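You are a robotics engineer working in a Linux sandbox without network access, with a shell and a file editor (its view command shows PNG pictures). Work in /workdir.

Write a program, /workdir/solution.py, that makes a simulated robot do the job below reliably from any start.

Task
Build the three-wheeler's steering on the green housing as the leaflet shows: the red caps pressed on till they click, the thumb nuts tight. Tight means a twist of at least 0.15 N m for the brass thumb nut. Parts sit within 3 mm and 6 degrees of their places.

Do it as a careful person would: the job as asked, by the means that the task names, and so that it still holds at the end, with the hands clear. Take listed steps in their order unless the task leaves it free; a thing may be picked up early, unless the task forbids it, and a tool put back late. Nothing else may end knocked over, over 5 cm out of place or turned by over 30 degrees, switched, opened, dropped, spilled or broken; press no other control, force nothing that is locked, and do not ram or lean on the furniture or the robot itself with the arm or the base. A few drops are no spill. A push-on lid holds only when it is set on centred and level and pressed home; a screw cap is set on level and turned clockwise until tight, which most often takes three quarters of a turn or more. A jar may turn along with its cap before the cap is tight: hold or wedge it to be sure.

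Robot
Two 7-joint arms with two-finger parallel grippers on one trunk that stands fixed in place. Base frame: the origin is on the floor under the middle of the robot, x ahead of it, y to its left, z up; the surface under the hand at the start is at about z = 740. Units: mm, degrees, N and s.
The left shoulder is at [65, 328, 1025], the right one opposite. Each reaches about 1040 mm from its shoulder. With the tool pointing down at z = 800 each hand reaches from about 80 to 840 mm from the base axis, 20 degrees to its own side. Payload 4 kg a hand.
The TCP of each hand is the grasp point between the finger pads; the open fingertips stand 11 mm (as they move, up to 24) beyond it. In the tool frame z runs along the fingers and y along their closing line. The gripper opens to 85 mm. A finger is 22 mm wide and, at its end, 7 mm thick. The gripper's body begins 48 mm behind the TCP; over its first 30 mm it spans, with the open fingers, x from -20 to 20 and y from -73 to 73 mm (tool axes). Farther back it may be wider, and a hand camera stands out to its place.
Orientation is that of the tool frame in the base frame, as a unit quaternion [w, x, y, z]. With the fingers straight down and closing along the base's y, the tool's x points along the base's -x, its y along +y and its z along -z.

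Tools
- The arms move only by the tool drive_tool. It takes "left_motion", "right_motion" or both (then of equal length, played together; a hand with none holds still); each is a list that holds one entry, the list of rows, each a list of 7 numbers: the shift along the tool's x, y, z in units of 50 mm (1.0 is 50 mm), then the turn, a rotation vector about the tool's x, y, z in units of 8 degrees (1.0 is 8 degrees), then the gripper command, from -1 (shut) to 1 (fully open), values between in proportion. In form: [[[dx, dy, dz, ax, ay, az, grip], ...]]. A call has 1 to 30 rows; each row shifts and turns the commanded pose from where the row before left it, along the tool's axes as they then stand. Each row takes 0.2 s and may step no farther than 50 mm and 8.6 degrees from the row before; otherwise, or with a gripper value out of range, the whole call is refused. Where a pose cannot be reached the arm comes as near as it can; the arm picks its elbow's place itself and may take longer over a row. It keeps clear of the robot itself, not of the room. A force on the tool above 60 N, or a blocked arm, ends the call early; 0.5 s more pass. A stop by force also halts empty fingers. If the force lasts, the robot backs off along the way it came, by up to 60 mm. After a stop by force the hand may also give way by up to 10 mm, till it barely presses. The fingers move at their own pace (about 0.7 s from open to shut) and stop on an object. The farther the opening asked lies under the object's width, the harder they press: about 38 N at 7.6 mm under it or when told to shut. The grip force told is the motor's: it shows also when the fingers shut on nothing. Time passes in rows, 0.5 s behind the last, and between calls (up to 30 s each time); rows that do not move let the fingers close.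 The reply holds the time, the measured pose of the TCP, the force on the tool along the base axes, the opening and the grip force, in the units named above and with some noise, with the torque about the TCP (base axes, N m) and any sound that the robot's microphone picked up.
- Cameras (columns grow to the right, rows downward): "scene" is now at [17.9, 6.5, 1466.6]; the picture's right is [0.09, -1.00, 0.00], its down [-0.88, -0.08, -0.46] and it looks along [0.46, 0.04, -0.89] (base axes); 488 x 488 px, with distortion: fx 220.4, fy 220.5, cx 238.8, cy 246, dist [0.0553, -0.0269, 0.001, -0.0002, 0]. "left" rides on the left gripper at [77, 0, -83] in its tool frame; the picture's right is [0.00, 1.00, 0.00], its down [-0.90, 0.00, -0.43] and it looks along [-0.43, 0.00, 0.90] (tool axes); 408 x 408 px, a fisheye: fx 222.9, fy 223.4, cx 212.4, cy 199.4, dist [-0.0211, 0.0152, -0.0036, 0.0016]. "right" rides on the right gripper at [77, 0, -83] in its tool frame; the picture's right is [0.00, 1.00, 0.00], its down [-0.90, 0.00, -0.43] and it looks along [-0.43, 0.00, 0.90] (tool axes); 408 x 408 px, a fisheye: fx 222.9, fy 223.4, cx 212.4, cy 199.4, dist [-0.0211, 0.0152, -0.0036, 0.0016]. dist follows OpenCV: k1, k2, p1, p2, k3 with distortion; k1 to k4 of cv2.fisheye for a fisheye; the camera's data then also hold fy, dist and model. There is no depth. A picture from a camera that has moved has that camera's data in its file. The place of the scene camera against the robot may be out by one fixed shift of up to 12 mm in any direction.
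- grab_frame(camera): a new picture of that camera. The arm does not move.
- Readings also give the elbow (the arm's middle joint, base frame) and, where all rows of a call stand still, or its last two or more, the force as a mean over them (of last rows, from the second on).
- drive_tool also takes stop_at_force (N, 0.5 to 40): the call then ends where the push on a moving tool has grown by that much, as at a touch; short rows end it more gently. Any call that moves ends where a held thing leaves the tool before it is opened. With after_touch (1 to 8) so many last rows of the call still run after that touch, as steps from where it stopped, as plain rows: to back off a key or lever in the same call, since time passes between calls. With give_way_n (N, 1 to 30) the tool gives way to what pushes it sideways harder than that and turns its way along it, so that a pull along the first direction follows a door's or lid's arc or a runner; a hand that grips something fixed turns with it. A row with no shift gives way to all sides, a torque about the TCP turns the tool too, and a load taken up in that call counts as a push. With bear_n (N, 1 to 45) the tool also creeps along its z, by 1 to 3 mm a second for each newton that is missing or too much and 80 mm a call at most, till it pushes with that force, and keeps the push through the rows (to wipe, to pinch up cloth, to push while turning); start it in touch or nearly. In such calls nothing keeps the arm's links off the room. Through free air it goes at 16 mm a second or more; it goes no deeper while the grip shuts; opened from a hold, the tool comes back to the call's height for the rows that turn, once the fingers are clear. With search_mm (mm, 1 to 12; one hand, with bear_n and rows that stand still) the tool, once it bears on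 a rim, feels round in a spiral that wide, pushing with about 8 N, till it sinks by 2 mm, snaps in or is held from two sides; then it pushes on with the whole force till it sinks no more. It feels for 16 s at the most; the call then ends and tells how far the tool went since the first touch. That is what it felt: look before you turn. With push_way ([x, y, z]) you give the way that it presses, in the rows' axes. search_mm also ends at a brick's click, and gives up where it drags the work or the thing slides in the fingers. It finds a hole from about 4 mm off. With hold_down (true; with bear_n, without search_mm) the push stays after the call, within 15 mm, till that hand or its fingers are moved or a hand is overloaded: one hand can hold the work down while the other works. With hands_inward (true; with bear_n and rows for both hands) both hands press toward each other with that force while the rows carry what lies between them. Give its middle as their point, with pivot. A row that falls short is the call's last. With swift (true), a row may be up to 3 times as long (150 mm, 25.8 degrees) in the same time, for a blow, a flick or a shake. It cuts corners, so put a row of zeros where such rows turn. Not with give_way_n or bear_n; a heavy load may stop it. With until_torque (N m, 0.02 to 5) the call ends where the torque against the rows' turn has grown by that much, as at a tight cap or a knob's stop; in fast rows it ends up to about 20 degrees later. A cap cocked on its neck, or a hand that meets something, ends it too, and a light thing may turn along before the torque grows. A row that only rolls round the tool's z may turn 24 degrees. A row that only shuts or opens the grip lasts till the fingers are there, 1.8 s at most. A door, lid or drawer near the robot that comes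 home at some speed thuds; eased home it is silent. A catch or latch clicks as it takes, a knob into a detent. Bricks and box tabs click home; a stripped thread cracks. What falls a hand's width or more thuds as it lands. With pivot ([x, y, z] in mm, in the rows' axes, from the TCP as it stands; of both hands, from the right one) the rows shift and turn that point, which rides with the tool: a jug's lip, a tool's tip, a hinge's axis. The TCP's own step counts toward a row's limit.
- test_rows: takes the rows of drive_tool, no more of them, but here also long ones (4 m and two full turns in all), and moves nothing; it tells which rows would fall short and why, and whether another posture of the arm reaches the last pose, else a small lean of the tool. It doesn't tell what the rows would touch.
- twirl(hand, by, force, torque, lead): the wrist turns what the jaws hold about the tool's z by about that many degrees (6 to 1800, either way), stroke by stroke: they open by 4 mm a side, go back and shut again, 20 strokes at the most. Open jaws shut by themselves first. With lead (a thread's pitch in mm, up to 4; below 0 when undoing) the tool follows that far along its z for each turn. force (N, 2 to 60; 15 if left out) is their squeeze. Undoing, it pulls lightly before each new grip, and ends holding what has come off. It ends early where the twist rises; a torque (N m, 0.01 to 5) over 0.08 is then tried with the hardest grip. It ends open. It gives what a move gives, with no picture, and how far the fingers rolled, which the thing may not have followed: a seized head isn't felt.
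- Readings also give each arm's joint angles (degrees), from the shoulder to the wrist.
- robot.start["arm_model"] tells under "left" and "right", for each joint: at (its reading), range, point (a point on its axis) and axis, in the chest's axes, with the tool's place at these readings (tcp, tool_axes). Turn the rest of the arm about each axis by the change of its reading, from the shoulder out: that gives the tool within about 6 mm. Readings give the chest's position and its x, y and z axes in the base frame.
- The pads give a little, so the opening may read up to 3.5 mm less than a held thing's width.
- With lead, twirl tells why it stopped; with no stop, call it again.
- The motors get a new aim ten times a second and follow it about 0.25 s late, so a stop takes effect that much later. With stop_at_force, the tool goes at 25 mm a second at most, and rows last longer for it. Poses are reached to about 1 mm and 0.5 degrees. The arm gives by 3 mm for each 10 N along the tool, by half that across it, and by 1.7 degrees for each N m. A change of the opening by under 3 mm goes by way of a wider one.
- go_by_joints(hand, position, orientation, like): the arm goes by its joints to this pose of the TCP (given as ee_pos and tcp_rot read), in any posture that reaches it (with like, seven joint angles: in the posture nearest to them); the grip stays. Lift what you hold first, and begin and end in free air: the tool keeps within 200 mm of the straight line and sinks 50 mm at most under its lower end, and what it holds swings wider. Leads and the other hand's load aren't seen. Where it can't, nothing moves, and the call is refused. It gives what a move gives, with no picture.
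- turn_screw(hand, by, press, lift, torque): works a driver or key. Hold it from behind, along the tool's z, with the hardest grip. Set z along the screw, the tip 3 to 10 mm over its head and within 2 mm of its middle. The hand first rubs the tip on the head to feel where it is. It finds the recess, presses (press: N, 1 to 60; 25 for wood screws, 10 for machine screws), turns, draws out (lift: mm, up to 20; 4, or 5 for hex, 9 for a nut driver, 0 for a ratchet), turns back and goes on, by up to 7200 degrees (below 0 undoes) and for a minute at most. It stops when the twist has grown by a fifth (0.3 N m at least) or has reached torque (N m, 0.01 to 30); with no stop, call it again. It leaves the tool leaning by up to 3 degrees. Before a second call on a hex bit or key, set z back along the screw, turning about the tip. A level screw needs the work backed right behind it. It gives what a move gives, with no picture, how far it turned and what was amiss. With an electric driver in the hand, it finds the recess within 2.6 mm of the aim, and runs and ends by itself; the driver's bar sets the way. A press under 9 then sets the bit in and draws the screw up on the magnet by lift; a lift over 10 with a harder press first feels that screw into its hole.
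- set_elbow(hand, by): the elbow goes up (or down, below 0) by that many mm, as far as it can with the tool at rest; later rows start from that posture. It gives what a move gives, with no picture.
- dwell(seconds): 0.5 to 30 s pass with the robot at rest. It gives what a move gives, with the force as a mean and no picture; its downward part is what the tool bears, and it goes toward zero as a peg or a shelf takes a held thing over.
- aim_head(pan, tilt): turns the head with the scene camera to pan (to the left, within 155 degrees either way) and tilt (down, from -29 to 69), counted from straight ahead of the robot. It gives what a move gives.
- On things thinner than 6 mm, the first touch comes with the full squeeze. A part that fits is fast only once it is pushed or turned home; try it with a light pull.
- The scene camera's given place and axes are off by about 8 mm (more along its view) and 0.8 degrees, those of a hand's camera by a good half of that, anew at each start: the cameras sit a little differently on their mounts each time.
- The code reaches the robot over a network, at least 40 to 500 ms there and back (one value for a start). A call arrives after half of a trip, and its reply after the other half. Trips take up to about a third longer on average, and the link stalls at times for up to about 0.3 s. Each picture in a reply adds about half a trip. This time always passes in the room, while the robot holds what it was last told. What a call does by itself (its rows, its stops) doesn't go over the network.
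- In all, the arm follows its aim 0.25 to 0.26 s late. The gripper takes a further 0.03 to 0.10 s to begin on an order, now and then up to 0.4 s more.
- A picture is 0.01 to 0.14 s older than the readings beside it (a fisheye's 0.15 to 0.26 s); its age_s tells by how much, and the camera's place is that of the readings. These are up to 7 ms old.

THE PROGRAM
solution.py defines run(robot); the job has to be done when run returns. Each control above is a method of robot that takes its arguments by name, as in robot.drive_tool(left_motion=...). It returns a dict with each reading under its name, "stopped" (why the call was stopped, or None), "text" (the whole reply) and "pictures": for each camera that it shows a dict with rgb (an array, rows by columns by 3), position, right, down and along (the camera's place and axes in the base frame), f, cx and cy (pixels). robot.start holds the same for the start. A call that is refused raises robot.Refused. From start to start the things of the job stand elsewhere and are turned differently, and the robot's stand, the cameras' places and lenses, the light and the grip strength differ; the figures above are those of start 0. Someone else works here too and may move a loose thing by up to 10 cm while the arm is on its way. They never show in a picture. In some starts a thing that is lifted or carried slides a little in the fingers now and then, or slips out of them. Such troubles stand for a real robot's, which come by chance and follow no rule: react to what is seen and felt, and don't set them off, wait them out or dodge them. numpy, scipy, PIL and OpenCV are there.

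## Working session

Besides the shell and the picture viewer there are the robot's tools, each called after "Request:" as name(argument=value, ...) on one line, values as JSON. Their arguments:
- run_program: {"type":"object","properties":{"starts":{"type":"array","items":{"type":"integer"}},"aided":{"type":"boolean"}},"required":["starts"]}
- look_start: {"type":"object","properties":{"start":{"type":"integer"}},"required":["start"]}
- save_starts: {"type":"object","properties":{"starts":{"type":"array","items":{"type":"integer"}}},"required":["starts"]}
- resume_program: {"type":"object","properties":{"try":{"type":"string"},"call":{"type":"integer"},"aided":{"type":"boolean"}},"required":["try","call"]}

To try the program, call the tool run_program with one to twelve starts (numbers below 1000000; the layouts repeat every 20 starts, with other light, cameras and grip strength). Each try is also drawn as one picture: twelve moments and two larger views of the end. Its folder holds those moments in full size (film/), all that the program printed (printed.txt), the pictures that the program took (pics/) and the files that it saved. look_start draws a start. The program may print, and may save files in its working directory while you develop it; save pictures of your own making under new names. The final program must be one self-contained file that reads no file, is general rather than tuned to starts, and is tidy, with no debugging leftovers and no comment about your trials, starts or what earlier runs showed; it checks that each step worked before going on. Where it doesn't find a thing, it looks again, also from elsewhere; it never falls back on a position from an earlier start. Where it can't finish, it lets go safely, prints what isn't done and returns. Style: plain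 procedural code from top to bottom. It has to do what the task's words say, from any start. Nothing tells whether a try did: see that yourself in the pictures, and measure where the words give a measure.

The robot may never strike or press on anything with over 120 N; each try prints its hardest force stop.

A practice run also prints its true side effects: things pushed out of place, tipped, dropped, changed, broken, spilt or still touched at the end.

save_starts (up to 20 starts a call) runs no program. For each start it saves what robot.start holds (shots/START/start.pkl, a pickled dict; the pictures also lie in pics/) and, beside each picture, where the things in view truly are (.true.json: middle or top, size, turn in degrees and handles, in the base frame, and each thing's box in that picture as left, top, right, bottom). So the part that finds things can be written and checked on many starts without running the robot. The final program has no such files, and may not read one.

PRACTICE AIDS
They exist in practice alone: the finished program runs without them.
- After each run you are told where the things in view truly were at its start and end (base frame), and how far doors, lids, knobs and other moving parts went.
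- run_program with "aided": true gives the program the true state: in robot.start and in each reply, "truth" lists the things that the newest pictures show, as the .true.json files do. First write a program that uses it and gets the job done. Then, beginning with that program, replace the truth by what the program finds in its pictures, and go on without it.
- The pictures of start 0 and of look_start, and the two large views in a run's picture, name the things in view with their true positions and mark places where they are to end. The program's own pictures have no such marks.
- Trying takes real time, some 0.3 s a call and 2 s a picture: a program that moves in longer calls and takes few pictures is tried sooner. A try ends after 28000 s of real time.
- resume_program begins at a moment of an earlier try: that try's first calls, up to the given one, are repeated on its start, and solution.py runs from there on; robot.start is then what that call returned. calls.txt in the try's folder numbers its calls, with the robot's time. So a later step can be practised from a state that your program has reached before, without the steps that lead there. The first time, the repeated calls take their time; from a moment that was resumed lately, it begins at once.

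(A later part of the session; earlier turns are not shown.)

```bash
cd /workdir && cat src/p3_motion.py src/p4_vision.py
```

```text
# ---------------------------------------------------------------- the arms

def make_arm(name, side):
    """Work out the arm's measures by turning the maker's model to its zero posture."""
    model = state.robot.start["arm_model"][name]
    moved, points, axes = pose_of(state.robot.start["chest position"]), [], []
    for at, point, axis in zip(model["at"], model["point"], model["axis"]):
        points.append(apply(moved, point))
        axes.append(moved[:3, :3] @ axis)
        moved = moved @ turned_about(np.eye(4), np.array(point), turn(unit(axis), -at))
    heights = [points[1][2], points[3][2], points[5][2], apply(moved, model["tcp"])[2]]
    arm = SimpleNamespace(name=name, side=side, shoulder=np.array([*points[0][:2], heights[0]]),
                          links=np.diff(heights), signs=np.sign(np.sum(axes, axis=1)),
                          board=np.eye(4), opening=85.0, lens=None, lens_turn=np.eye(3), tint=np.ones(3))
    arm.aim = tool_pose(arm)
    return arm


def tool_pose(arm):
    w, x, y, z = state.reading[arm.name + "_tcp_rot"]
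    rotation = Rotation.from_quat([x, y, z, w]).as_matrix()
    return inverse(arm.board) @ pose_of(state.reading[arm.name + "_ee_pos"], rotation)


def opening_of(arm):
    return state.reading[arm.name + "_opening"]


def joints_of(arm):
    return np.array(state.reading[arm.name + "_joint angles"]) * arm.signs


def set_board(arm, board):
    """Take `board`, a pose in the present frame, as the board's frame from now on."""
    arm.board = arm.board @ board
    arm.aim = inverse(board) @ arm.aim


def wrist_from_shoulder(arm, poses):
    return poses[..., :3, 3] - poses[..., :3, 2] * arm.links[2] - apply(inverse(arm.board), arm.shoulder)


def joints_for(arm, poses):
    """The joint angles that reach a pose, or each of many, with the elbow straight up."""
    upper, fore, _ = arm.links
    wrist = wrist_from_shoulder(arm, poses) @ arm.board[:3, :3].T
    span = np.clip(np.linalg.norm(wrist, axis=-1), 150, upper + fore - 0.1)
    swing = np.arctan2(wrist[..., 1], wrist[..., 0])
    lean = np.arccos(unit(wrist)[..., 2]) - np.arccos((upper ** 2 + span ** 2 - fore ** 2) / (2 * upper * span))
    bend = np.arccos((span ** 2 - upper ** 2 - fore ** 2) / (2 * upper * fore))
    hinge = np.stack([-np.sin(swing), np.cos(swing), 0 * swing], -1)
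    forearm = np.stack([np.cos(swing) * np.sin(lean + bend), np.sin(swing) * np.sin(lean + bend), np.cos(lean + bend)], -1)
    m = np.stack([np.cross(hinge, forearm), hinge, forearm], -2) @ arm.board[:3, :3] @ poses[..., :3, :3]
    return np.degrees([swing, lean, 0 * swing, bend, np.arctan2(m[..., 1, 2], m[..., 0, 2]),
                       np.arccos(np.clip(m[..., 2, 2], -1, 1)), np.arctan2(-m[..., 2, 1], m[..., 2, 0])])


def pose_for(arm, joints):
    pose = pose_of(arm.shoulder)
    for joint, axis, length in zip(joints, (Z, Y) * 4, (0, 0, arm.links[0], 0, arm.links[1], 0, arm.links[2])):
        pose = pose @ pose_of(length * Z, turn(axis, joint))
    return inverse(arm.board) @ pose @ pose_of(rotation=turn(Z, 180))


def strain(arm, poses):
    """0 for a pose in easy reach, up to 1 near the arm's limits, infinite beyond them."""
    q = joints_for(arm, poses)
    room = np.min([q[3] - 13, 138 - q[3], 115 - abs(q[4]), q[5] - 14, 112 - q[5], (158 - abs(q[6])) / 2], axis=0)
    return np.where(room < 0, np.inf, np.clip(1 - room / 18, 0, 1))


def within_reach(arm, pose):
    """The pose, drawn level toward the shoulder as far as the arm's length asks."""
    wrist = wrist_from_shoulder(arm, pose)
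    level = np.sqrt(max((arm.links[0] + arm.links[1] - 8) ** 2 - wrist[2] ** 2, 1))
    return shifted(pose, -unit(wrist * [1, 1, 0]) * max(0, np.hypot(*wrist[:2]) - level))


def nearest_arm(place):
    return min(state.arms.values(), key=lambda arm: np.linalg.norm(apply(arm.board, place) - arm.shoulder))


def drive(arm, poses, step=45.0, pause=0, openings=None, **options):
    """Move through these poses in straight lines. False if the robot stopped on the way."""
    rows, aims = [], [arm.aim]
    for pose, opening in zip(poses, openings or [arm.opening] * len(poses)):
        start = aims[-1]
        shift, roll = pose[:3, 3] - start[:3, 3], turn_vector(start[:3, :3].T @ pose[:3, :3])
        count = int(max(np.linalg.norm(shift) / step, np.linalg.norm(roll) / 8.4)) + 1
        for _ in range(count):
            move = shift @ aims[-1][:3, :3] / count
            rows.append([*move / 50, *roll / count / 8, np.clip(opening / 42.5 - 1, -1, 1)])
            aims.append(aims[-1] @ pose_of(move, turn(roll / count)))
        arm.opening = opening
    rows += [[0] * 6 + rows[-1][6:]] * pause
    aims += aims[-1:] * pause
    for first in range(0, len(rows), 30):
        motion = {arm.name + "_motion": [np.array(rows[first:first + 30], float).tolist()]}
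        state.reading = state.robot.drive_tool(**motion, **options)
        state.sounds += [line for line in state.reading["text"].splitlines() if line.startswith("heard")]
        arm.aim, now = aims[min(first + 30, len(rows))], tool_pose(arm)
        if "lies on the row's line" in (state.reading["stopped"] or ""):
            way = unit(arm.aim[:3, 3] - aims[first][:3, 3])
            arm.aim = shifted(arm.aim, way * (way @ (now[:3, 3] - arm.aim[:3, 3])))
        astray = distance(arm.aim, now) > 9 or angle(arm.aim, now) > 3
        if astray or distance(aims[0], now) > 60 or "bear_n" in options or "measured one" in (state.reading["stopped"] or ""):
            arm.aim = now
        if astray or state.reading["stopped"]:
            return False
    return True


def set_fingers(arm, opening):
    drive(arm, [arm.aim], openings=[float(np.clip(opening, 0, 85))])


def feel(arm, shift, force=5.0, step=4.0):
    """Shift the hand slowly. False if it touched something on the way."""
    return drive(arm, [shifted(arm.aim, shift)], step, stop_at_force=force)


def press(arm, force, **options):
    """Bear straight down with this force."""
    drive(arm, [arm.aim], pause=2, bear_n=force, push_way=(-arm.aim[2, :3]).tolist(), **options)


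def settle(arm, pose, tolerance=0.35):
    """Correct the aim until the measured TCP is at the pose; the joints stick a little."""
    for _ in range(5):
        now = tool_pose(arm)
        error = pose[:3, 3] - now[:3, 3]
        if np.hypot(*error[:2]) < tolerance and abs(error[2]) < tolerance + 0.3 and angle(pose, now) < 0.5:
            return
        gain = 1.0 if np.linalg.norm(error) > 1.5 else 0.7
        roll = turn_vector(pose[:3, :3] @ now[:3, :3].T) * (angle(pose, now) > 0.4)
        if not drive(arm, [pose_of(arm.aim[:3, 3] + gain * error, turn(roll) @ arm.aim[:3, :3])], 5, stop_at_force=8):
            return


def set_posture(arm, pose):
    """Go to a pose in free air by the joints, ending with the elbow straight up."""
    target = arm.board @ pose
    x, y, z, w = Rotation.from_matrix(target[:3, :3]).as_quat().tolist()
    try:
        state.reading = state.robot.go_by_joints(
            hand=arm.name, position=target[:3, 3].tolist(), orientation=[w, x, y, z],
            like=(joints_for(arm, pose) * arm.signs).tolist())
    except state.robot.Refused:
        return False
    arrived = distance(tool_pose(arm), pose) < 3
    arm.aim = pose if arrived else tool_pose(arm)
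    return arrived


def swing(arm, start, end):
    """Poses along an even turn of the joints, never sinking below the straight line."""
    q0, q1 = joints_for(arm, start), joints_for(arm, end)
    count = int(max(np.abs(q1 - q0).max() / 7.5, distance(start, end) / 40)) + 1
    path = []
    for share in np.arange(1, count) / count:
        pose = pose_for(arm, q0 + share * (q1 - q0))
        pose[2, 3] = start[2, 3] + share * (end[2, 3] - start[2, 3])
        path.append(within_reach(arm, pose))
    return path + [end]


def holding(arm):
    return arm.opening == 0 and opening_of(arm) > 2.5


def travel(arm, goal, held=None):
    """Bring the hand, and the part it holds, to a pose in free air by the lowest clear way."""
    other = state.arms[-arm.side]
    if goal is not arm.home and distance(other.aim, other.home) > 30:
        travel(other, other.home)
    things = surroundings(held)
    load = [(solid, np.eye(4)) for solid in hand_solids(max(arm.opening, opening_of(arm)))]
    load += [(held.solid, held.hold)] if held else []
    best = None
    for height, front in [(z, x) for z in (TABLE_Z, 40, 70, 100, 130, 160, 200, 240) for x in (400, 140, 60)]:
        lifted = [within_reach(arm, shifted(pose, max(0, height - pose[2, 3]) * Z)) for pose in (arm.aim, goal)]
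        ends = [shifted(pose, min(0, front - pose[0, 3]) * X) for pose in lifted]
        path = swing(arm, *ends)
        room = min([clearance(solid, pose @ at, things) for pose in path[:-1] for solid, at in load], default=99)
        if best is None or room > best[0] + 1:
            best = room, [arm.aim, lifted[0], ends[0], *path, lifted[1], goal]
        if room > 16:
            break
    way = [pose for before, pose in zip(best[1], best[1][1:]) if not np.allclose(before, pose, atol=1e-3)]
    if drive(arm, way or [goal], 30 if held else 45, pause=2) and abs(joints_of(arm)[2]) < 40:
        return True
    if held and not holding(arm):
        return False
    feel(arm, within_reach(arm, shifted(arm.aim, max(0, 170 - arm.aim[2, 3]) * Z))[:3, 3] - arm.aim[:3, 3], 15)
    above = within_reach(arm, shifted(goal, max(0, 170 - goal[2, 3]) * Z))
    return set_posture(arm, above) and drive(arm, [goal], 30, pause=2)


# ---------------------------------------------------------------- pictures

def ramp(value, low, high):
    return np.clip((value - low) / (high - low), 0, 1)


HUES = {"green": (105, 35, 0.25), "pink": (335, 17, 0.3), "blue": (220, 22, 0.3), "teal": (185, 22, 0.3),
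        "yellow": (47, 10, 0.61), "orange": (25, 10, 0.6), "brass": (42, 11, 0.58), "red": (3, 12, 0.4)}


def colour_map(view, colour, glints=True):
    """For each pixel, from 0 to 1, how well it has this colour, or may be a glint on such a thing."""
    if colour not in view.maps:
        smooth = cv2.GaussianBlur(view.rgb, (0, 0), 0.6) * view.arm.tint.astype(np.float32) / 255
        hue, vivid, bright = cv2.split(cv2.cvtColor(smooth, cv2.COLOR_RGB2HSV))
        if colour == "black":
            shares = [ramp(bright, 0.3, 0.2) * ramp(vivid, 0.55, 0.4)]
        elif colour == "silver":
            shares = [ramp(bright, 0.12, 0.2) * ramp(vivid + 0.25 * bright, 0.47, 0.39)]
        else:
            middle, spread, least = HUES[colour]
            off = np.abs((hue - middle + 180) % 360 - 180)
            tinged = ramp(off, spread + 3, spread - 3) * ramp(vivid, least - 0.06, least + 0.06)
            shares = [tinged * ramp(bright, 0.2, 0.36), tinged * ramp(bright, 0.1, 0.18)]
            if colour in ("orange", "brass"):
                shares += [ramp(bright, 0.83, 0.91) * ramp(vivid, 0.14, 0.24) * (off < 35), ramp(view.rgb[..., 1], 240, 252)]
            if colour in ("orange", "red"):
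                shares.append(ramp(off, spread + 3, spread) * ramp((hue + 90) % 360, 119, 116)
                              * ramp(vivid, 0.2, 0.28) * ramp(bright, 0.35, 0.5))
        view.maps[colour] = shares[0].astype(np.float32), np.max(shares, axis=0).astype(np.float32)
    return view.maps[colour][glints]


def place_camera(view):
    """Work out where the camera was, from the hand's readings and the camera's mount."""
    back = inverse(view.arm.board)
    view.tool = back @ view.raw_tool
    view.pose = back @ pose_of(view.raw_tool[:3, 3] + view.axes @ view.arm.lens, view.axes @ view.arm.lens_turn)
    view.eye = view.pose[:3, 3]


def take_view(arm):
    picture = state.robot.grab_frame(camera=arm.name)["pictures"][arm.name]
    axes = Rotation.from_matrix(np.array([picture[k] for k in ("right", "down", "along")]).T).as_matrix()
    view = SimpleNamespace(arm=arm, rgb=np.asarray(picture["rgb"], np.float32), maps={}, axes=axes,
                           raw_tool=arm.board @ tool_pose(arm), opening=opening_of(arm),
                           focal=np.array([picture["f"], picture["fy"]]),
                           centre=np.array([picture["cx"], picture["cy"]]), dist=np.array(picture["dist"]))
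    if arm.lens is None:
        arm.lens = (np.array(picture["position"]) - view.raw_tool[:3, 3]) @ axes
    place_camera(view)
    return view


def bulge(view, off_axis):
    k1, k2, k3, k4 = view.dist
    square = off_axis ** 2
    return 1 + square * (k1 + square * (k2 + square * (k3 + square * k4)))


def project(view, points):
    local = (points - view.eye) @ view.pose[:3, :3]
    radius = np.hypot(local[..., 0], local[..., 1]) + 1e-9
    off_axis = np.minimum(np.arctan2(radius, local[..., 2]), 1.4)
    return view.centre + view.focal * local[..., :2] * (off_axis * bulge(view, off_axis) / radius)[..., None]


def rays(view, pixels):
    flat = (pixels - view.centre) / view.focal
    radius = off_axis = np.linalg.norm(flat, axis=-1, keepdims=True) + 1e-9
    for _ in range(4):
        off_axis = radius / bulge(view, off_axis)
    return np.concatenate([flat / radius * np.sin(off_axis), np.cos(off_axis)], -1) @ view.pose[:3, :3].T


def sample(image, pixels, how=cv2.INTER_LINEAR):
    return cv2.remap(image, pixels.astype(np.float32), None, how)


def in_sight(view, points, things):
    """Which points the picture shows, clear of its rim, of the hand and of these things."""
    half = view.rgb.shape[0] / 2
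    seen = np.linalg.norm(project(view, points) - half, axis=1) < half - 4
    things = things + [(solid, view.tool) for solid in hand_solids(view.opening)[:2]]
    seen[seen] = ~hidden(view.eye, points[seen], things)
    return seen


# ---------------------------------------------------------------- fitting outlines

def outline(view, solid, pose, spacing):
    """Points on the solid's outline as this camera sees it, and the outline's direction there."""
    points = apply(pose, solid.points)
    local = (points - view.eye) @ up_turn(points.mean(0) - view.eye).T
    flat = local[:, :2] / np.maximum(local[:, 2:], 1) * view.focal[0]
    hulls = [start + cv2.convexHull(flat[start:start + len(lump)].astype(np.float32), returnPoints=False)[:, 0]
             for start, lump in zip(solid.starts, solid.lumps)]
    a, b = np.concatenate(hulls), np.concatenate([piece for hull in hulls for piece in (hull[1:], hull[:1])])
    sides = flat[b] - flat[a]
    lengths = np.hypot(sides[:, 0], sides[:, 1]) + 1e-9
    ends = np.cumsum(lengths)
    along = np.arange(spacing / 2, min(ends[-1], 5000), spacing)
    k = np.searchsorted(ends, along)
    share = ((ends[k] - along) / lengths[k])[:, None]
    if len(hulls) > 1:
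        spots = local[a[k]] * share + local[b[k]] * (1 - share)
        spots = spots[:, :2] / np.maximum(spots[:, 2:], 1) * view.focal[0]
        outward = sides[:, ::-1] * [1, -1] / lengths[:, None]
        firsts = np.cumsum([0] + [len(hull) for hull in hulls[:-1]])
        outside = np.maximum.reduceat(spots @ outward.T - np.sum(flat[a] * outward, axis=1), firsts, axis=1)
        alone = (outside < 1).sum(1) < 2
        k, share = k[alone], share[alone]
    return points[a[k]] * share + points[b[k]] * (1 - share), unit(points[b[k]] - points[a[k]])


def match_edges(view, looks, pose, things, reach):
    """Seek the picture's edge across each outline point, up to `reach` pixels to either side.

    Each row holds the point (3), how its shift moves it outward in the picture (3), how far
    outward the edge lies, and whether there is one.
    """
    rows = [np.zeros((0, 8))]
    for colour, solid in looks:
        points, ways = outline(view, solid, pose, 2.0 if reach < 4 else 3.5)
        seen = in_sight(view, points, things + [(other, pose) for _, other in looks if other is not solid])
        if not seen.any():
            continue
        points, ways = points[seen], ways[seen]
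        pixels = project(view, points)
        change = project(view, points[:, None] + 0.1 * np.eye(3)) * 10 - pixels[:, None] * 10
        along = unit(np.einsum("nk,nkp->np", ways, change))
        outward = along[:, ::-1] * [1, -1]
        steps = np.arange(-reach - 3, reach + 3.1, 0.5)
        line = pixels[:, None] + outward[:, None] * steps[:, None]
        profile = sum(sample(view.rgb, line + along[:, None] * d, cv2.INTER_CUBIC) for d in (-0.5, 0.5))
        contrast = np.linalg.norm(gaussian_filter1d(profile, 1.0, axis=1, order=1), axis=2)
        own = sample(colour_map(view, colour), line)
        drop = np.maximum(own[:, 3:-9], own[:, :-12]) - np.minimum(own[:, 9:-3], own[:, 12:])
        before, here, after = contrast[:, 5:-7], contrast[:, 6:-6], contrast[:, 7:-5]
        merit = (here * drop * (drop > 0.3) * (here >= before) * (here >= after)
                 * np.exp(-0.5 * (steps[6:-6] / reach) ** 2))
        best = np.arange(len(points)), merit.argmax(1)
        fine = 0.25 * (before - after)[best] / np.minimum((before - 2 * here + after)[best], -1e-6)
        rows.append(np.c_[points, np.einsum("nkp,np->nk", change, outward),
                          steps[6:-6][best[1]] + np.clip(fine, -0.3, 0.3), merit[best] > 2])
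    return np.vstack(rows)


def edge_equations(edges, centre, reach):
    """Weighted linear equations for the shift and the turn about `centre` that close the misfits."""
    weight = edges[:, 7] / np.sqrt(1 + (edges[:, 6] / max(0.5, reach / 3)) ** 2)
    slopes = np.c_[edges[:, 3:6], np.radians(np.cross(edges[:, :3] - centre, edges[:, 3:6]))]
    return slopes * weight[:, None], edges[:, 6] * weight


def judge(views, looks, pose, things):
    """A pose with the share of its visible outline that has an edge, and the evidence in sum."""
    edges = np.vstack([match_edges(view, looks, pose, things, 2) for view in views])
    matched = np.sum(edges[:, 7] * np.exp(-0.5 * (edges[:, 6] / 0.9) ** 2))
    return SimpleNamespace(pose=pose, share=matched / max(len(edges), 12), evidence=matched - 0.4 * len(edges))


def fit(views, looks, pose, things, slack, reaches=(6, 4, 3, 2, 2), axes=np.eye(3)):
    """Move a pose until its outline lies on the pictures' edges, and judge it.

    `slack` tells how far it may well be off, along the three axes and about them.
    """
    to_board = np.kron(np.eye(2), axes) * slack
    moved = np.zeros(6)
    for reach in reaches:
        edges = np.vstack([match_edges(view, looks, pose, things, reach) for view in views])
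        centre = apply(pose, looks[0][1].middles[0])
        for _ in range(3):
            slopes, misfits = edge_equations(edges, centre, reach)
            slopes = slopes @ to_board
            step = np.linalg.solve(slopes.T @ slopes + np.eye(6), slopes.T @ misfits - moved)
            moved += step
            shift, roll = np.split(to_board @ step, 2)
            edges[:, 6] -= np.sum(edges[:, 3:6] * (shift + np.cross(np.radians(roll), edges[:, :3] - centre)), axis=1)
            pose = shifted(turned_about(pose, centre, turn(roll)), shift)
    return judge(views, looks, pose, things)


def best_fit(views, looks, guesses, things, slack, reaches):
    """Fit from many guesses in the first views, and carry on with the better ones in all views."""
    fits = sorted((fit(views[:3], looks, guess, things, slack, reaches) for guess in guesses), key=by_evidence)
    return max((fit(views, looks, found.pose, things, slack) for found in fits[-3:]), key=by_evidence)


def by_evidence(found):
    return found.evidence


# ---------------------------------------------------------------- the housing and the cameras' mounts

HOUSING_LOOKS = [("green", DECK)]
LEVEL = np.array([20, 20, 0.3, 0.2, 0.2, 30])
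LYING = np.array([10, 10, 5, 0.01, 0.01, 20])
FREE = np.array([10, 10, 5, 15, 15, 20])


def spot_housing():
    """Roughly where the housing is in the base frame: the head camera's largest bright green patch."""
    for pan, tilt in ((0, 52), (25, 52), (-25, 52), (0, 35)):
        state.reading = state.robot.aim_head(pan=pan, tilt=tilt)
        picture = state.robot.grab_frame(camera="scene")["pictures"]["scene"]
        red, green, blue = cv2.split(cv2.GaussianBlur(np.asarray(picture["rgb"], np.float32), (0, 0), 1))
        mask = ((green > 1.2 * red) & (green > 1.7 * blue) & (green > 30)).astype(np.uint8)
        _, _, stats, middles = cv2.connectedComponentsWithStats(mask)
        lens = np.array([[picture["f"], 0, picture["cx"]], [0, picture["fy"], picture["cy"]], [0, 0, 1]])
        for k in 1 + np.argsort(-stats[1:, cv2.CC_STAT_AREA]):
            u, v = cv2.undistortPoints(middles[k].reshape(1, 1, 2), lens, np.array(picture["dist"])).ravel()
            ray = np.array([u, v, 1]) @ [picture["right"], picture["down"], picture["along"]]
            depth = (740 - TABLE_Z - picture["position"][2]) / ray[2]
            area = stats[k, cv2.CC_STAT_AREA] * (depth / picture["f"]) ** 2 / abs(ray[2])
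            if depth > 0 and 14000 < area < 34000:
                return np.array(picture["position"]) + depth * ray + 22 * X
    return None


def camera_pose(target, away, heading, pitch):
    """The tool's pose whose camera looks at the target from this far, heading this way and pitched down."""
    rotation = turn(Z, heading) @ turn(Y, 115.5 + pitch)
    return pose_of(target - rotation @ (np.array([77, 0, -83]) + away * np.array([-0.43, 0, 0.903])), rotation)


def look(arm, target, away, heading, pitch):
    """A view of the target, from the nearest place to the wished one that is clear and in reach."""
    things = surroundings()
    changes = [(dh, dp, da) for dh in range(-180, 180, 15) for dp in range(-30, 50, 8) for da in (0, 40, 90, 160)]
    for dh, dp, da in sorted(changes, key=lambda c: abs(c[0]) / 2 + abs(c[1]) + c[2] / 3):
        pose = camera_pose(np.array(target, float), away + da, heading + dh, pitch + dp)
        if strain(arm, pose) < 0.8 and min(clearance(s, pose, things) for s in hand_solids(85)) > 18:
            arm.opening = 85.0
            travel(arm, pose)
            break
    return take_view(arm)


def patches(view, colour, mask=True):
    """The picture's patches of a colour, as the ray through each one's middle and its solid angle."""
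    _, _, stats, middles = cv2.connectedComponentsWithStats(((colour_map(view, colour, False) > 0.5) & mask).astype(np.uint8))
    return [(ray, area / view.focal[0] ** 2) for ray, area in zip(rays(view, middles[1:]), stats[1:, cv2.CC_STAT_AREA])
            if ray[2] < -0.4 and area > 12]


def at_height(view, ray, height):
    return view.eye + ray * (height - view.eye[2]) / ray[..., 2:]


def balance_colours(arm, views):
    """Take the board's bare wood as the measure of this camera's brightness and colour cast."""
    wood = np.array([[x, y * s, BOARD_Z] for x in range(-100, 170, 20) for y in range(105, 185, 15) for s in SIDES])
    seen = [sample(view.rgb, project(view, wood)[None])[0][in_sight(view, wood, [(DECK, np.eye(4))])] for view in views]
    arm.tint = np.array([150, 125, 92]) / np.median(np.vstack(seen), axis=0)
    for view in views:
        view.maps.clear()


def adjust_mount(arm, views):
    """Fit the board's frame and the camera's true mount together to the housing's outline."""
    things = [(FITTINGS, np.eye(4)), (BOARD, np.eye(4))]
    for reach in (14, 10, 6, 4, 3, 2, 2, 2):
        slopes, misfits = [0.2 * np.eye(10)], [np.zeros(10)]
        for view in views:
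            place_camera(view)
            edges = match_edges(view, HOUSING_LOOKS, np.eye(4), things, reach)
            of_housing, misfit = edge_equations(edges, np.zeros(3), reach)
            of_camera, _ = edge_equations(edges, view.eye, reach)
            slopes.append(np.c_[of_housing[:, [0, 1, 2, 5]], -of_camera @ np.kron(np.eye(2), view.axes)])
            misfits.append(misfit)
        step = np.linalg.lstsq(np.vstack(slopes), np.hstack(misfits), rcond=None)[0]
        set_board(arm, pose_of(step[:3], turn(Z, step[3])))
        arm.lens, arm.lens_turn = arm.lens + step[4:7], turn(step[7:]) @ arm.lens_turn
    for view in views:
        place_camera(view)
    return judge(views, HOUSING_LOOKS, np.eye(4), things).share > 0.5


def calibrate(arm):
    """Take views all round the housing and over the table; none are given if the housing is not found."""
    views = [look(arm, (0, 0, 0), away, -arm.side * heading, pitch)
             for away, heading, pitch in ((240, 90, 85), (210, 90, 42), (210, 135, 65), (220, 190, 95), (230, 250, 80))]
    balance_colours(arm, views)
    green = patches(views[0], "green")
    if not green:
        return []
    middle = at_height(views[0], max(green, key=lambda patch: patch[1])[0], 0)
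    guesses = [pose_of(middle, turn(Z, yaw)) @ pose_of(10 * X) for yaw in range(-45, 46, 15)]
    set_board(arm, best_fit(views[:1], HOUSING_LOOKS, guesses, [], [20, 20, 20, 0, 0, 30], (16, 12, 5)).pose)
    if not adjust_mount(arm, views):
        return []
    views += overview(arm)
    return views if adjust_mount(arm, views) else []


def overview(arm):
    """Views that cover this arm's half of the table."""
    return [look(arm, (x, y * arm.side, TABLE_Z), 330, 180, pitch)
            for x, y, pitch in ((40, 200, 92), (40, 420, 92), (-150, 420, 66), (-150, 170, 66))]


def home_pose(arm):
    """Where the hand waits, clear of the work and of the other arm."""
    return inverse(arm.board) @ pose_of([340, 340 * arm.side, 1000], turn(Z, -130 * arm.side) @ turn(Y, 180))


def wake(robot):
    state.robot, state.reading = robot, robot.start
    state.parts, state.cloth, state.sounds, state.hand_solids = [], [], [], {}
    state.housing = np.eye(4)
    state.arms = {1: make_arm("left", 1), -1: make_arm("right", -1)}
```

```bash
cd /workdir && cat src/p5_find.py src/p6_plan.py dev/h.py dev/c6.py dev/c13.py dev/collect.py dev/chk.py
```

```text
# ---------------------------------------------------------------- finding the parts

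def screens(*but):
    """What can hide a part from a camera."""
    return [(solid, pose) for solid, pose in surroundings(*but)
            if not any(solid is other for other in (TABLE, WALLS, *state.cloth))]


def table_mask(view):
    """The pixels that show the table, not the hand, the leaflet or the room around."""
    if "table" not in view.maps:
        size = view.rgb.shape[0]
        grid = np.stack(np.meshgrid(*[np.arange(4, size, 8)] * 2), -1)
        ways = rays(view, grid.reshape(-1, 2))
        points = at_height(view, ways, BOARD_Z)
        seen = (ways[:, 2] < -0.35) & (np.abs(points[:, :2]) < [410, 610]).all(1)
        seen[seen] = in_sight(view, points[seen], [(LEAFLET, np.eye(4))])
        view.maps["table"] = cv2.resize(seen.reshape(grid.shape[:2]).astype(np.float32), (size, size)) > 0.6
    return view.maps["table"]


def sightings(part, views):
    """Where the views agree on a patch of this part's colour and size, the surest places first."""
    colour, solid = part.looks[0]
    least, middle, most = np.sort(np.ptp(solid.points, axis=0))
    others = [(other.solid, other.pose) for other in state.parts if other is not part and other.pose is not None]
    others += [(FITTINGS, state.housing)] if colour == "silver" else []
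    lines = []
    for view in views:
        for ray, spread in patches(view, colour, table_mask(view)):
            for floor in (0, BOARD_Z, TABLE_Z):
                place = at_height(view, ray, floor + 0.45 * middle)
                if ground(place) > floor - 1:
                    break
            away = np.linalg.norm(place - view.eye)
            area = spread * away ** 2
            if 0.5 * least * middle < area < 2 * middle * most and not hidden(view.eye, (place + 8 * ray)[None], others)[0]:
                lines.append((place, np.eye(3) - np.outer(ray, ray), min(area, least * most) / away))
    if not lines:
        return []
    points, across, weights = map(np.array, zip(*lines))
    near, places = 6 + 0.1 * most, []
    while weights.max() > 0 and len(places) < 8:
        tries = []
        for point in points[weights > 0]:
            place = point
            for scale in (2, 1, 1):
                misses = np.linalg.norm(np.einsum("nij,nj->ni", across, points - place), axis=1)
                votes = weights / (1 + (misses / near / scale) ** 6)
                pulls = across * (votes / votes.sum())[:, None, None]
                place = np.linalg.solve(pulls.sum(0) + 0.003 * np.eye(3), np.einsum("nij,nj->i", pulls, points) + 0.003 * point)
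            tries.append((votes.sum(), place, misses < max(near, misses[weights > 0].min() + 1)))
        _, place, used = max(tries, key=lambda one: one[0])
        places.append(np.array([*place[:2], max(place[2], ground(place) + least / 2)]))
        weights = weights * ~used
    return places


def fill(views, looks, pose):
    """How much of the outline's inside has the right colour in the views."""
    colour, solid = looks[0]
    inside = apply(pose, np.vstack([middle + share * (lump[::len(lump) // 24 + 1] - middle)
                                    for lump, middle in zip(solid.lumps, solid.middles) for share in (0.6, 0.85)]))
    return np.mean([sample(colour_map(view, colour, False), project(view, inside)[None]).mean() for view in views])


def centred(part, rotation, place):
    return pose_of(place - rotation @ part.looks[0][1].middles[0], rotation)


def identify_plain(part, views, place, things):
    """Try every way a part can lie flat; let it lean only if that fits clearly better."""
    fits, on_holder = [], BOARD_Z + 1 < ground(place) < BOARD_Z + 9
    for up in part.rests[:1 if on_holder else None]:
        guesses = []
        for yaw in range(0, 360, 15):
            guess = pose_of(rotation=turn(Z, yaw) @ up_turn(up))
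            if all(np.sum(guess * (other @ part.turns), axis=(1, 2)).max() < 3.97 for other in guesses):
                guesses.append(guess)
        guesses = sorted((shifted(guess, place) for guess in guesses), key=lambda pose: -fill(views, part.looks, pose))
        fits += [fit(views[:3], part.looks, guess, things, LYING, (10, 6, 3)) for guess in guesses[:2]]
    best = [one.pose for one in sorted(fits, key=by_evidence)[-4:]]
    flat = max((fit(views, part.looks, pose, things, LYING, (4, 2)) for pose in best),
               key=lambda one: one.share + 0.05 * (one.pose[2, 2] > 0.9))
    leaning = max((fit(views, part.looks, pose, things, FREE, (8, 6, 4, 3, 2, 2)) for pose in best), key=by_evidence)
    return leaning if leaning.share > flat.share + 0.08 and not on_holder else flat


def identify_knuckle(part, views, place, things):
    """Fit the wheel first, then find on which side of it the body sits and how it is turned."""
    guesses = [centred(part, turn(Z, yaw) @ turn(X, lean), place)
               for lean, yaw in [(90, 0)] + [(30, yaw) for yaw in range(0, 360, 30)]]
    wheel = best_fit(views, part.looks[:1], guesses, things, FREE, (16, 12, 8, 4))
    if wheel.share < 0.4:
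        return wheel
    guesses = [wheel.pose @ turned_about(np.eye(4), part.looks[0][1].middles[0], flip @ turn(Y, roll))
               for flip in HALF_TURNS[:2] for roll in range(0, 360, 15)]
    guesses = [guess for guess in guesses if apply(guess, part.solid.points)[:, 2].min() > TABLE_Z - 9] or guesses
    guesses.sort(key=lambda pose: -fill(views, part.looks[1:], pose))
    return max((fit(views, part.looks, guess, things, FREE) for guess in guesses[:5]), key=by_evidence)


def identify(part, views, place):
    """The part's most likely pose with its middle near this place, from the views that show it best."""
    radius = np.linalg.norm(part.solid.points - part.looks[0][1].middles[0], axis=1).max()
    probes = place + radius * box(-0.5, 0.5, -0.5, 0.5, 0, 0.2)
    views = sorted(views, key=lambda view: np.linalg.norm(view.eye - place)
                   / (in_sight(view, probes, screens(part)).mean() ** 2 + 0.01))[:4]
    things = in_the_way(screens(part), [view.eye for view in views], place, radius + 5)
    found = (identify_knuckle if part.name == "knuckle" else identify_plain)(part, views, place, things)
    middle = apply(found.pose, part.looks[0][1].middles[0])
    buried = middle[2] < TABLE_Z or inside(middle, screens(part))
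    found.share *= 0 if buried else ramp(max(fill([view], part.looks, found.pose) for view in views), 0.2, 0.6)
    return found


def mirrored(pose):
    """Where the other knuckle would be if its wheel and arm lay as this one's do."""
    return pose @ pose_of(24 * Z, turn(X, 180))


def survey(parts, views):
    """Give each of these parts its pose from the views; twins go to the side of their places."""
    for name in ("knuckle", "plate", "cap", "block", "rod", "bush", "nut", "reflector"):
        twins, fits = [part for part in parts if part.name == name], []
        for place in sightings(twins[0], views)[:len(twins) + 4] if twins else []:
            if sum(found.share > 0.8 for found in fits) < len(twins):
                fits.append(identify(twins[0], views, place))
        poses = []
        for found in sorted(fits, key=lambda found: -found.share):
            if found.share > 0.5 and all(gap(twins[0].solid, found.pose, twins[0].solid, pose) > -2 for pose in poses):
                poses.append(found.pose)
        for part, pose in zip(twins, sorted(poses[:len(twins)], key=lambda pose: -pose[1, 3])):
            part.pose = mirrored(pose) if name == "knuckle" and part is not twins[0] else pose


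def spot_cloth(views):
    """The heap of cloth beside the board, if there is one, as a solid to keep clear of."""
    masks = [(colour_map(view, "teal") > 0.5) & table_mask(view) for view in views]
    view, mask = max(zip(views, masks), key=lambda pair: pair[1].sum())
    if mask.sum() < 1500:
        return []
    rim = max(cv2.findContours(mask.astype(np.uint8), cv2.RETR_EXTERNAL, cv2.CHAIN_APPROX_NONE)[0], key=len)
    foot = at_height(view, rays(view, cv2.convexHull(rim)[:, 0]), TABLE_Z + 25) - 25 * Z
    return [solid_of(np.vstack([foot, foot - 30 * unit(foot - foot.mean(0)) + 70 * Z]))]


def examine(part, place):
    """Look closely from several sides for the part near this place; True if it is found."""
    arm, views, found = nearest_arm(place), [], None
    large = np.ptp(part.solid.points) > 60
    for heading, pitch in ((125, 55), (180, 85), (235, 55), (80, 50), (180, 45)):
        views.append(look(arm, place, 200 if large else 165, -arm.side * heading, pitch))
        if len(views) < 3:
            continue
        places = sorted(sightings(part, views)[:4], key=lambda other: np.linalg.norm(other - place))
        fits = [identify(part, views, other) for other in places[:2] + [place] if np.linalg.norm(other - place) < 160]
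        found = max(fits, key=lambda one: one.share * (one.evidence > 10))
        if found.share > 0.72:
            break
    if found.share < 0.52 or found.evidence < 10:
        return False
    part.pose = found.pose
    above_ground = apply(part.pose, part.solid.points)[:, 2].min() - ground(middle_of(part))
    if abs(above_ground) < 2.5 and not large:
        part.pose = shifted(part.pose, -above_ground * Z)
    return part.name != "knuckle" or right_way_round(part, views)


def right_way_round(part, views):
    """Tell the two mirror knuckles apart by their pins; if they were mixed up, swap them and say False."""
    twin = next(other for other in state.parts if other.name == part.name and other is not part)
    own, other = (fit(views, one.looks, pose, screens(part), FREE) for one, pose in ((part, part.pose), (twin, mirrored(part.pose))))
    if twin.fitted or other.evidence < own.evidence + 8:
        return True
    part.pose, twin.pose = None if twin.pose is None else mirrored(twin.pose), other.pose
    return False


def locate(part):
    """Find the part where it was last seen, or else anywhere on the table."""
    last = np.zeros(3) if part.pose is None else middle_of(part)
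    if part.pose is not None and examine(part, np.array([*last[:2], min(last[2], ground(last) + 45)])):
        return True
    first = nearest_arm(last)
    for arm in (first, state.arms[-first.side]):
        part.pose = None
        views = overview(arm) + [look(arm, (x, 60 * arm.side, BOARD_Z), 260, -arm.side * heading, pitch)
                                 for x, heading, pitch in ((-60, 150, 45), (60, 80, 50))]
        fits = [identify(part, views, place) for place in sightings(part, views)]
        for found in sorted(fits, key=lambda one: -one.share)[:2]:
            if found.share > 0.2 and examine(part, apply(found.pose, part.looks[0][1].middles[0])):
                return True
    return False


# ---------------------------------------------------------------- choosing grasps

APPROACH = 35.0
REGRASP_COST = 4.0
SPOTS = ([(x, y) for x in (-175, -215, -260) for y in range(-400, 401, 100)]
         + [(15, y * s) for y in (180, 290, 470) for s in SIDES])


def reach_costs(arm, tools, lean=73):
    """How awkward each tool pose is for this arm; infinite if out of reach or leaning over too far."""
    leans = np.degrees(np.arccos(np.clip(-tools[..., 2, 2], -1, 1)))
    lifted = tools + pose_of(25 * Z) - np.eye(4)
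    return np.where(leans > lean, np.inf, 3 * np.maximum(strain(arm, tools), strain(arm, lifted)) ** 2 + (leans / 45) ** 2)


def hand_room(tool, width, things):
    """How much wider than `width` the fingers can open on their way to this pose, and the cost of the tightness."""
    way = -APPROACH * tool[:3, 2]
    hard = [(solid, pose) for solid, pose in things if not any(solid is cloth for cloth in state.cloth)]
    behind = clearance(hand_solids(width)[2], tool, things, way) - 6
    for spare, cost in ((16, 0), (9, 0.4), (4.5, 1.5)) if behind > 0 else ():
        fingers, links, _ = hand_solids(width + spare + 1)
        room = min(behind, clearance(fingers, tool, hard, way))
        if room > 0.3:
            room = min(room, clearance(links, tool, things, way) - 1.5, clearance(fingers, shifted(tool, way), hard, 90 * Z))
        if room > 0.3:
            return spare, cost + max(0, 1 - room / 4)
    return 0, np.inf


def grasp_costs(part, poses, things, lean=73):
    """The cost of each grasp of the part, as [pose, hand, grasp]."""
    tools = np.asarray(poses)[:, None] @ [grasp.pose for grasp in part.grasps]
    costs = np.stack([reach_costs(arm, tools, lean) for arm in state.arms.values()], 1)
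    for p, g in np.argwhere(np.isfinite(costs.min(1))):
        costs[p, :, g] += part.grasps[g].cost / 2 + hand_room(tools[p, g], part.grasps[g].width, things)[1]
    return costs


def stood_up(part, by):
    """A leaning knuckle's pose when its wheel is rolled this far toward upright, over its lowest point."""
    hub = middle_of(part)
    outward = unit(hub - apply(part.pose, 12 * Z))
    up = unit(Z - outward * outward[2])
    pose = turned_about(part.pose, hub - 38 * up, turn(np.cross(up, outward), by))
    return shifted(pose, 12 * np.radians(by) * unit(outward * [1, 1, 0]))


def ways_to_pick(part):
    """The poses in which the part can be taken, how far it is stood up first, and the grasps' costs."""
    poses, raises = list(part.pose @ part.turns), [0] * len(part.turns)
    if part.name == "knuckle" and 5 < (middle_of(part) - apply(part.pose, 12 * Z))[2] < 42:
        raises += [12, 24, 36, 48, 60]
        poses += [stood_up(part, by) for by in raises[1:]]
    costs = grasp_costs(part, poses, surroundings(part))
    for p in np.flatnonzero(raises):
        high = np.array([(poses[p] @ grasp.pose)[2, 2] < -0.68 and abs(grasp.pose[1, 1]) > 0.9 for grasp in part.grasps])
        costs[p] += np.where(high, 0.7 + (raises[p] / 30) ** 2, np.inf)
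    return poses, raises, costs


def resting_places(part):
    """Poses in which the part could be put down on free ground, with the likely cost of each grasp there."""
    radius = np.linalg.norm(part.solid.points - part.looks[0][1].middles[0], axis=1).max()
    space = solid_of(cylinder(0, 0, radius + 8, 4, 90, 12))
    things = [thing for thing in surroundings(part) if thing[0] is not TABLE]
    spots = [np.array([*spot, ground(spot)]) for spot in SPOTS]
    spots = [spot for spot in spots if clearance(space, pose_of(spot), things) > 3]
    poses, costs = [], []
    for up in part.rests if spots else []:
        rest = resting(part, up, 0, np.zeros(3))
        tools = (rest @ part.turns)[:, None] @ [grasp.pose for grasp in part.grasps]
        moves = np.array([pose_of(spot, turn(Z, yaw)) for spot in spots for yaw in range(0, 360, 30)])
        table = np.full((len(moves), 2, len(part.grasps)), np.inf)
        for t, g in np.argwhere(tools[..., 2, 2] < -0.28):
            cost = part.grasps[g].cost / 2 + hand_room(tools[t, g], part.grasps[g].width, [(TABLE, pose_of(-TABLE_Z * Z))])[1]
            for a, arm in enumerate(state.arms.values()):
                table[:, a, g] = np.minimum(table[:, a, g], cost + reach_costs(arm, moves @ tools[t, g]))
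        poses += list(moves @ rest)
        costs += list(table)
    return poses, np.array(costs)


def plan(part, aside=False):
    """The best next move of the part: to its place if one grasp will do, else to a better pose on the table."""
    poses, raises, picks = ways_to_pick(part)
    here = picks.min(0)
    if not np.isfinite(here.min()):
        return None
    things = surroundings(part)
    there = grasp_costs(part, state.housing @ part.goal @ part.turns, things, part.lean)
    totals, rest = here + (np.inf if aside else there), None
    if totals.min() > here.min() + there.min() + REGRASP_COST:
        places, costs = resting_places(part)
        checked = []
        while places and len(checked) < 15:
            onward = there
            for _ in range(3):
                via = costs + (costs + onward).min((1, 2), keepdims=True) + REGRASP_COST
                onward = np.minimum(there, via.min(0))
            best = (here + via).min((1, 2)).argmin()
            if best in checked:
                break
            costs[best] = grasp_costs(part, places[best] @ part.turns, things).min(0) - 0.1
            checked.append(best)
        for n in checked:
            if (here + via[n]).min() < totals.min():
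                totals, rest = here + via[n], places[n]
    if not np.isfinite(totals.min()):
        return None
    a, g = np.unravel_index(totals.argmin(), totals.shape)
    p = picks[:, a, g].argmin()
    return SimpleNamespace(arm=list(state.arms.values())[a], grasp=part.grasps[g], rest=rest, stand_up=raises[p],
                           pose=part.pose if raises[p] else poses[p], cost=totals.min())


import pickle, json, glob, sys, time, os
for _f in sorted(glob.glob('/workdir/src/p*.py')): exec(compile(open(_f).read(), _f, 'exec'))
np.set_printoptions(suppress=True, precision=2, linewidth=170)
def boot(s):
    st = pickle.load(open(f'/workdir/shots/{s%20}/start.pkl', 'rb'))
    wake(SimpleNamespace(start=st, aim_head=lambda **k: st, grab_frame=lambda **k: st))
def pngview(f):
    p = json.load(open(f[:-4] + '.json')); arm = state.arms[1 if 'left' in f else -1]
    axes = Rotation.from_matrix(np.array([p[k] for k in ("right", "down", "along")]).T).as_matrix()
    R = axes @ Rotation.from_matrix(np.array([[0, 1, 0], [-.903, 0, -.43], [-.43, 0, .903]])).as_matrix()
    raw = pose_of(np.array(p['position']) - R @ [77, 0, -83], R)
    v = SimpleNamespace(arm=arm, rgb=cv2.imread(f)[..., ::-1].astype(np.float32), maps={}, axes=axes, raw_tool=raw, opening=85,
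        focal=np.array([p['f'], p['fy']]), centre=np.array([p['cx'], p['cy']]), dist=np.array(p['dist']))
    if arm.lens is None: arm.lens = (np.array(p["position"]) - raw[:3, 3]) @ axes
    place_camera(v); return v
def draw(view, items, things=[], sc=2, crop=None, text=''):
    im = cv2.resize(np.ascontiguousarray(view.rgb[..., ::-1]).astype(np.uint8), None, fx=sc, fy=sc, interpolation=cv2.INTER_CUBIC)
    for looks, pose in items:
        e = match_edges(view, looks, pose, things, 2)
        for p, ok, d in zip(project(view, e[:, :3]), e[:, 7], e[:, 6]):
            cv2.circle(im, tuple(np.round((p + .5) * sc - .5).astype(int).tolist()), 1 if sc > 2 else 0, (255, 255, 0) if ok and abs(d) < 1 else (255, 0, 255), -1)
    if crop:
        looks, pose = items[0]; c = (project(view, apply(pose, looks[0][1].middles[0])) + .5) * sc
        im = cv2.getRectSubPix(im, (int(crop * sc), int(crop * sc)), (float(c[0]), float(c[1])))
    cv2.putText(im, text, (3, 12), 0, .4, (255, 255, 255), 1)
    return im
def sheet(ims, cols, f='/workdir/pics/m.png'):
    h = max(i.shape[0] for i in ims); w = max(i.shape[1] for i in ims)
    ims = [cv2.copyMakeBorder(i, 0, h - i.shape[0], 0, w - i.shape[1], 0) for i in ims]
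    while len(ims) % cols: ims.append(ims[0] * 0)
    cv2.imwrite(f, np.vstack([np.hstack(ims[i:i + cols]) for i in range(0, len(ims), cols)]))
def load(run):
    d = pickle.load(open(f'{run}/data.pkl', 'rb')); boot(int(run.split('start')[1]))
    state.arms = d['arms']; vs = []
    for p in d['views']:
        v = SimpleNamespace(**p); v.arm = state.arms[v.side]; v.rgb = v.rgb.astype(np.float32); v.maps = {}; place_camera(v); vs.append(v)
    for a in state.arms.values(): balance_colours(a, [v for v in vs if v.arm is a and v.tag == 'cal']); adjust_mount(a, [v for v in vs if v.arm is a and v.tag in ('cal','over')]); [place_camera(v) for v in vs]
    for t in d['truth']: t['c'] = apply(inverse(state.arms[1].board), t['centre'])
    return vs, d['truth']
RUNS = sorted(glob.glob('/workdir/runs/011*'))
def raw(v, sc=1, text=''): return draw(v, [], sc=sc, text=text)
exec(open('dev/h.py').read())
def centre(p):
    q=p.solid.points; return apply(p.pose,(q.min(0)+q.max(0))/2)
for r in [RUNS[int(a)] for a in sys.argv[1:]]:
    vs,tr=load(r); state.parts=leaflet_order(); t=time.time(); state.note=''
    survey(state.parts,[v for v in vs if v.tag in('over','cal')]); print(r[-2:],round(time.time()-t),state.note); out=''
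    for p in state.parts:
        if p.pose is None: out+=f' {p.name} MISSING'; continue
        q=min([q for q in tr if p.name in q['name']],key=lambda q:np.linalg.norm(q['c']-centre(p)))
        e=np.linalg.norm(q['c']-centre(p)); tilt=np.degrees(np.arccos(p.pose[2,2]))
        if e>3.5 or (abs(tilt-q['tilt'])>8): out+=f" {p.name} e{e:.1f} t{tilt:.0f}/{q['tilt']}"
    print('    ',out,flush=True); pickle.dump([p.pose for p in state.parts],open(f'dev/poses{r[-2:]}.pkl','wb'))
exec(open('dev/h.py').read())
for r in [RUNS[int(a)] for a in sys.argv[1:]]:
    vs,tr=load(r); state.parts=leaflet_order(); state.cloth=spot_cloth([v for v in vs if v.tag in('over','cal')])
    for p,q in zip(state.parts,pickle.load(open(f'dev/poses{r[-2:]}.pkl','rb'))): p.pose=q
    o=r[-2:]; t=time.time()
    for p in state.parts:
        o+=f' |{p.name[:4]}'
        for k in range(5):
            m=plan(p) if p.pose is not None else None
            if m is None: o+=' NONE'; break
            tool=(stood_up(p,m.stand_up) if m.stand_up else m.pose)@m.grasp.pose
            o+=f" {m.arm.name[0]}w{m.grasp.width:.0f} l{np.degrees(np.arccos(-tool[2,2]*.99999)):.0f}"+(f' s{m.stand_up}' if m.stand_up else '')+f' c{m.cost:.1f}'
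            if m.rest is None: break
            p.pose=m.rest; o+=f' ->{middle_of(p)[:2].round()}{p.pose[2,:3].round(1)}'
        p.pose=p.goal
    print(o,round(time.time()-t),'s')
import pickle, time
def pack(v, tag):
    return dict(tag=tag, side=v.arm.side, rgb=v.rgb.astype(np.uint8), **{k: getattr(v, k) for k in ('axes', 'raw_tool', 'opening', 'focal', 'centre', 'dist')})
def run(robot):
    np.set_printoptions(suppress=True, precision=2)
    wake(robot); out = []; log = []
    _travel = globals()['travel']
    def tr(arm, goal, held=None):
        t = time.process_time(); ok = _travel(arm, goal, held)
        log.append(f"travel {arm.name} {goal[:3,3]} {ok} t{state.reading['time']} dq{(joints_of(arm)-joints_for(arm,goal)).round()} err {distance(goal,tool_pose(arm)):.1f} cpu {time.process_time()-t:.1f}")
        if len(log) < 12: a = tool_pose(arm); drive(arm, [arm.aim], pause=3); log[-1] += f" then {distance(goal,tool_pose(arm)):.1f} moved {distance(a,tool_pose(arm)):.1f}"
        return ok
    globals()['travel'] = tr
    for arm in state.arms.values(): log.append(str(set_posture(arm, home_pose(arm))))
    p = spot_housing(); log.append(str(p))
    for arm in state.arms.values(): set_board(arm, pose_of(p)); arm.home = home_pose(arm)
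    truth = {(t['name'], tuple(t['centre'])): t for t in robot.start['truth'] + robot.grab_frame(camera='scene')['truth'] if 'tilt' in t}
    for arm in state.arms.values():
        views = calibrate(arm); arm.home = home_pose(arm)
        log.append(f'{len(views)} {arm.board[:3,3]} {turn_vector(arm.board[:3,:3])} {arm.lens} {turn_vector(arm.lens_turn)}')
        out += [pack(v, 'cal') for v in views] + [pack(v, 'over') for v in overview(arm)]
        for (name, c), t in truth.items():
            c = apply(inverse(arm.board), c)
            if c[1] * arm.side > 0 and ('knuckle' in name or t['tilt'] > 5 or 'rod' in name):
                for h, pt in ((110, 55), (180, 85), (250, 55)):
                    out.append(pack(look(arm, c, 210 if 'knuckle' in name else 190, -h * arm.side, pt), name))
            elif c[1] * arm.side > 0 and ('block' in name or 'refl' in name or 'cap' in name or 'plate' in name):
                for h, pt in ((130, 60), (200, 75)):
                    out.append(pack(look(arm, c, 170, -h * arm.side, pt), name))
    pickle.dump(dict(views=out, truth=list(truth.values()), start={k: v for k, v in robot.start.items() if k != 'pictures'}, arms=state.arms), open('data.pkl', 'wb'))
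    open('log.txt', 'w').write('\n'.join(log))
exec(open('solution.py').read())
np.set_printoptions(suppress=True, precision=1)
for s in range(20):
    st=pickle.load(open(f'shots/{s}/start.pkl','rb'))
    rb=SimpleNamespace(start=st,aim_head=lambda **k:st,grab_frame=lambda **k:st)
    wake(rb); print(spot_housing(),end=' ')
for arm in state.arms.values():
    print(arm.links,arm.signs,distance(pose_for(arm,joints_of(arm)),arm.aim),angle(pose_for(arm,joints_of(arm)),arm.aim)); h=home_pose(arm); q=joints_for(arm,h); print(q,distance(pose_for(arm,q),h),angle(pose_for(arm,q),h))
print(camera_pose(np.zeros(3),200,0,64.5),len(BEARINGS))
t=time.time()
for i in range(100): c=[clearance(s,camera_pose(np.zeros(3),200,0,64.5),surroundings()) for s in hand_solids(85)]
print(c,time.time()-t)
```

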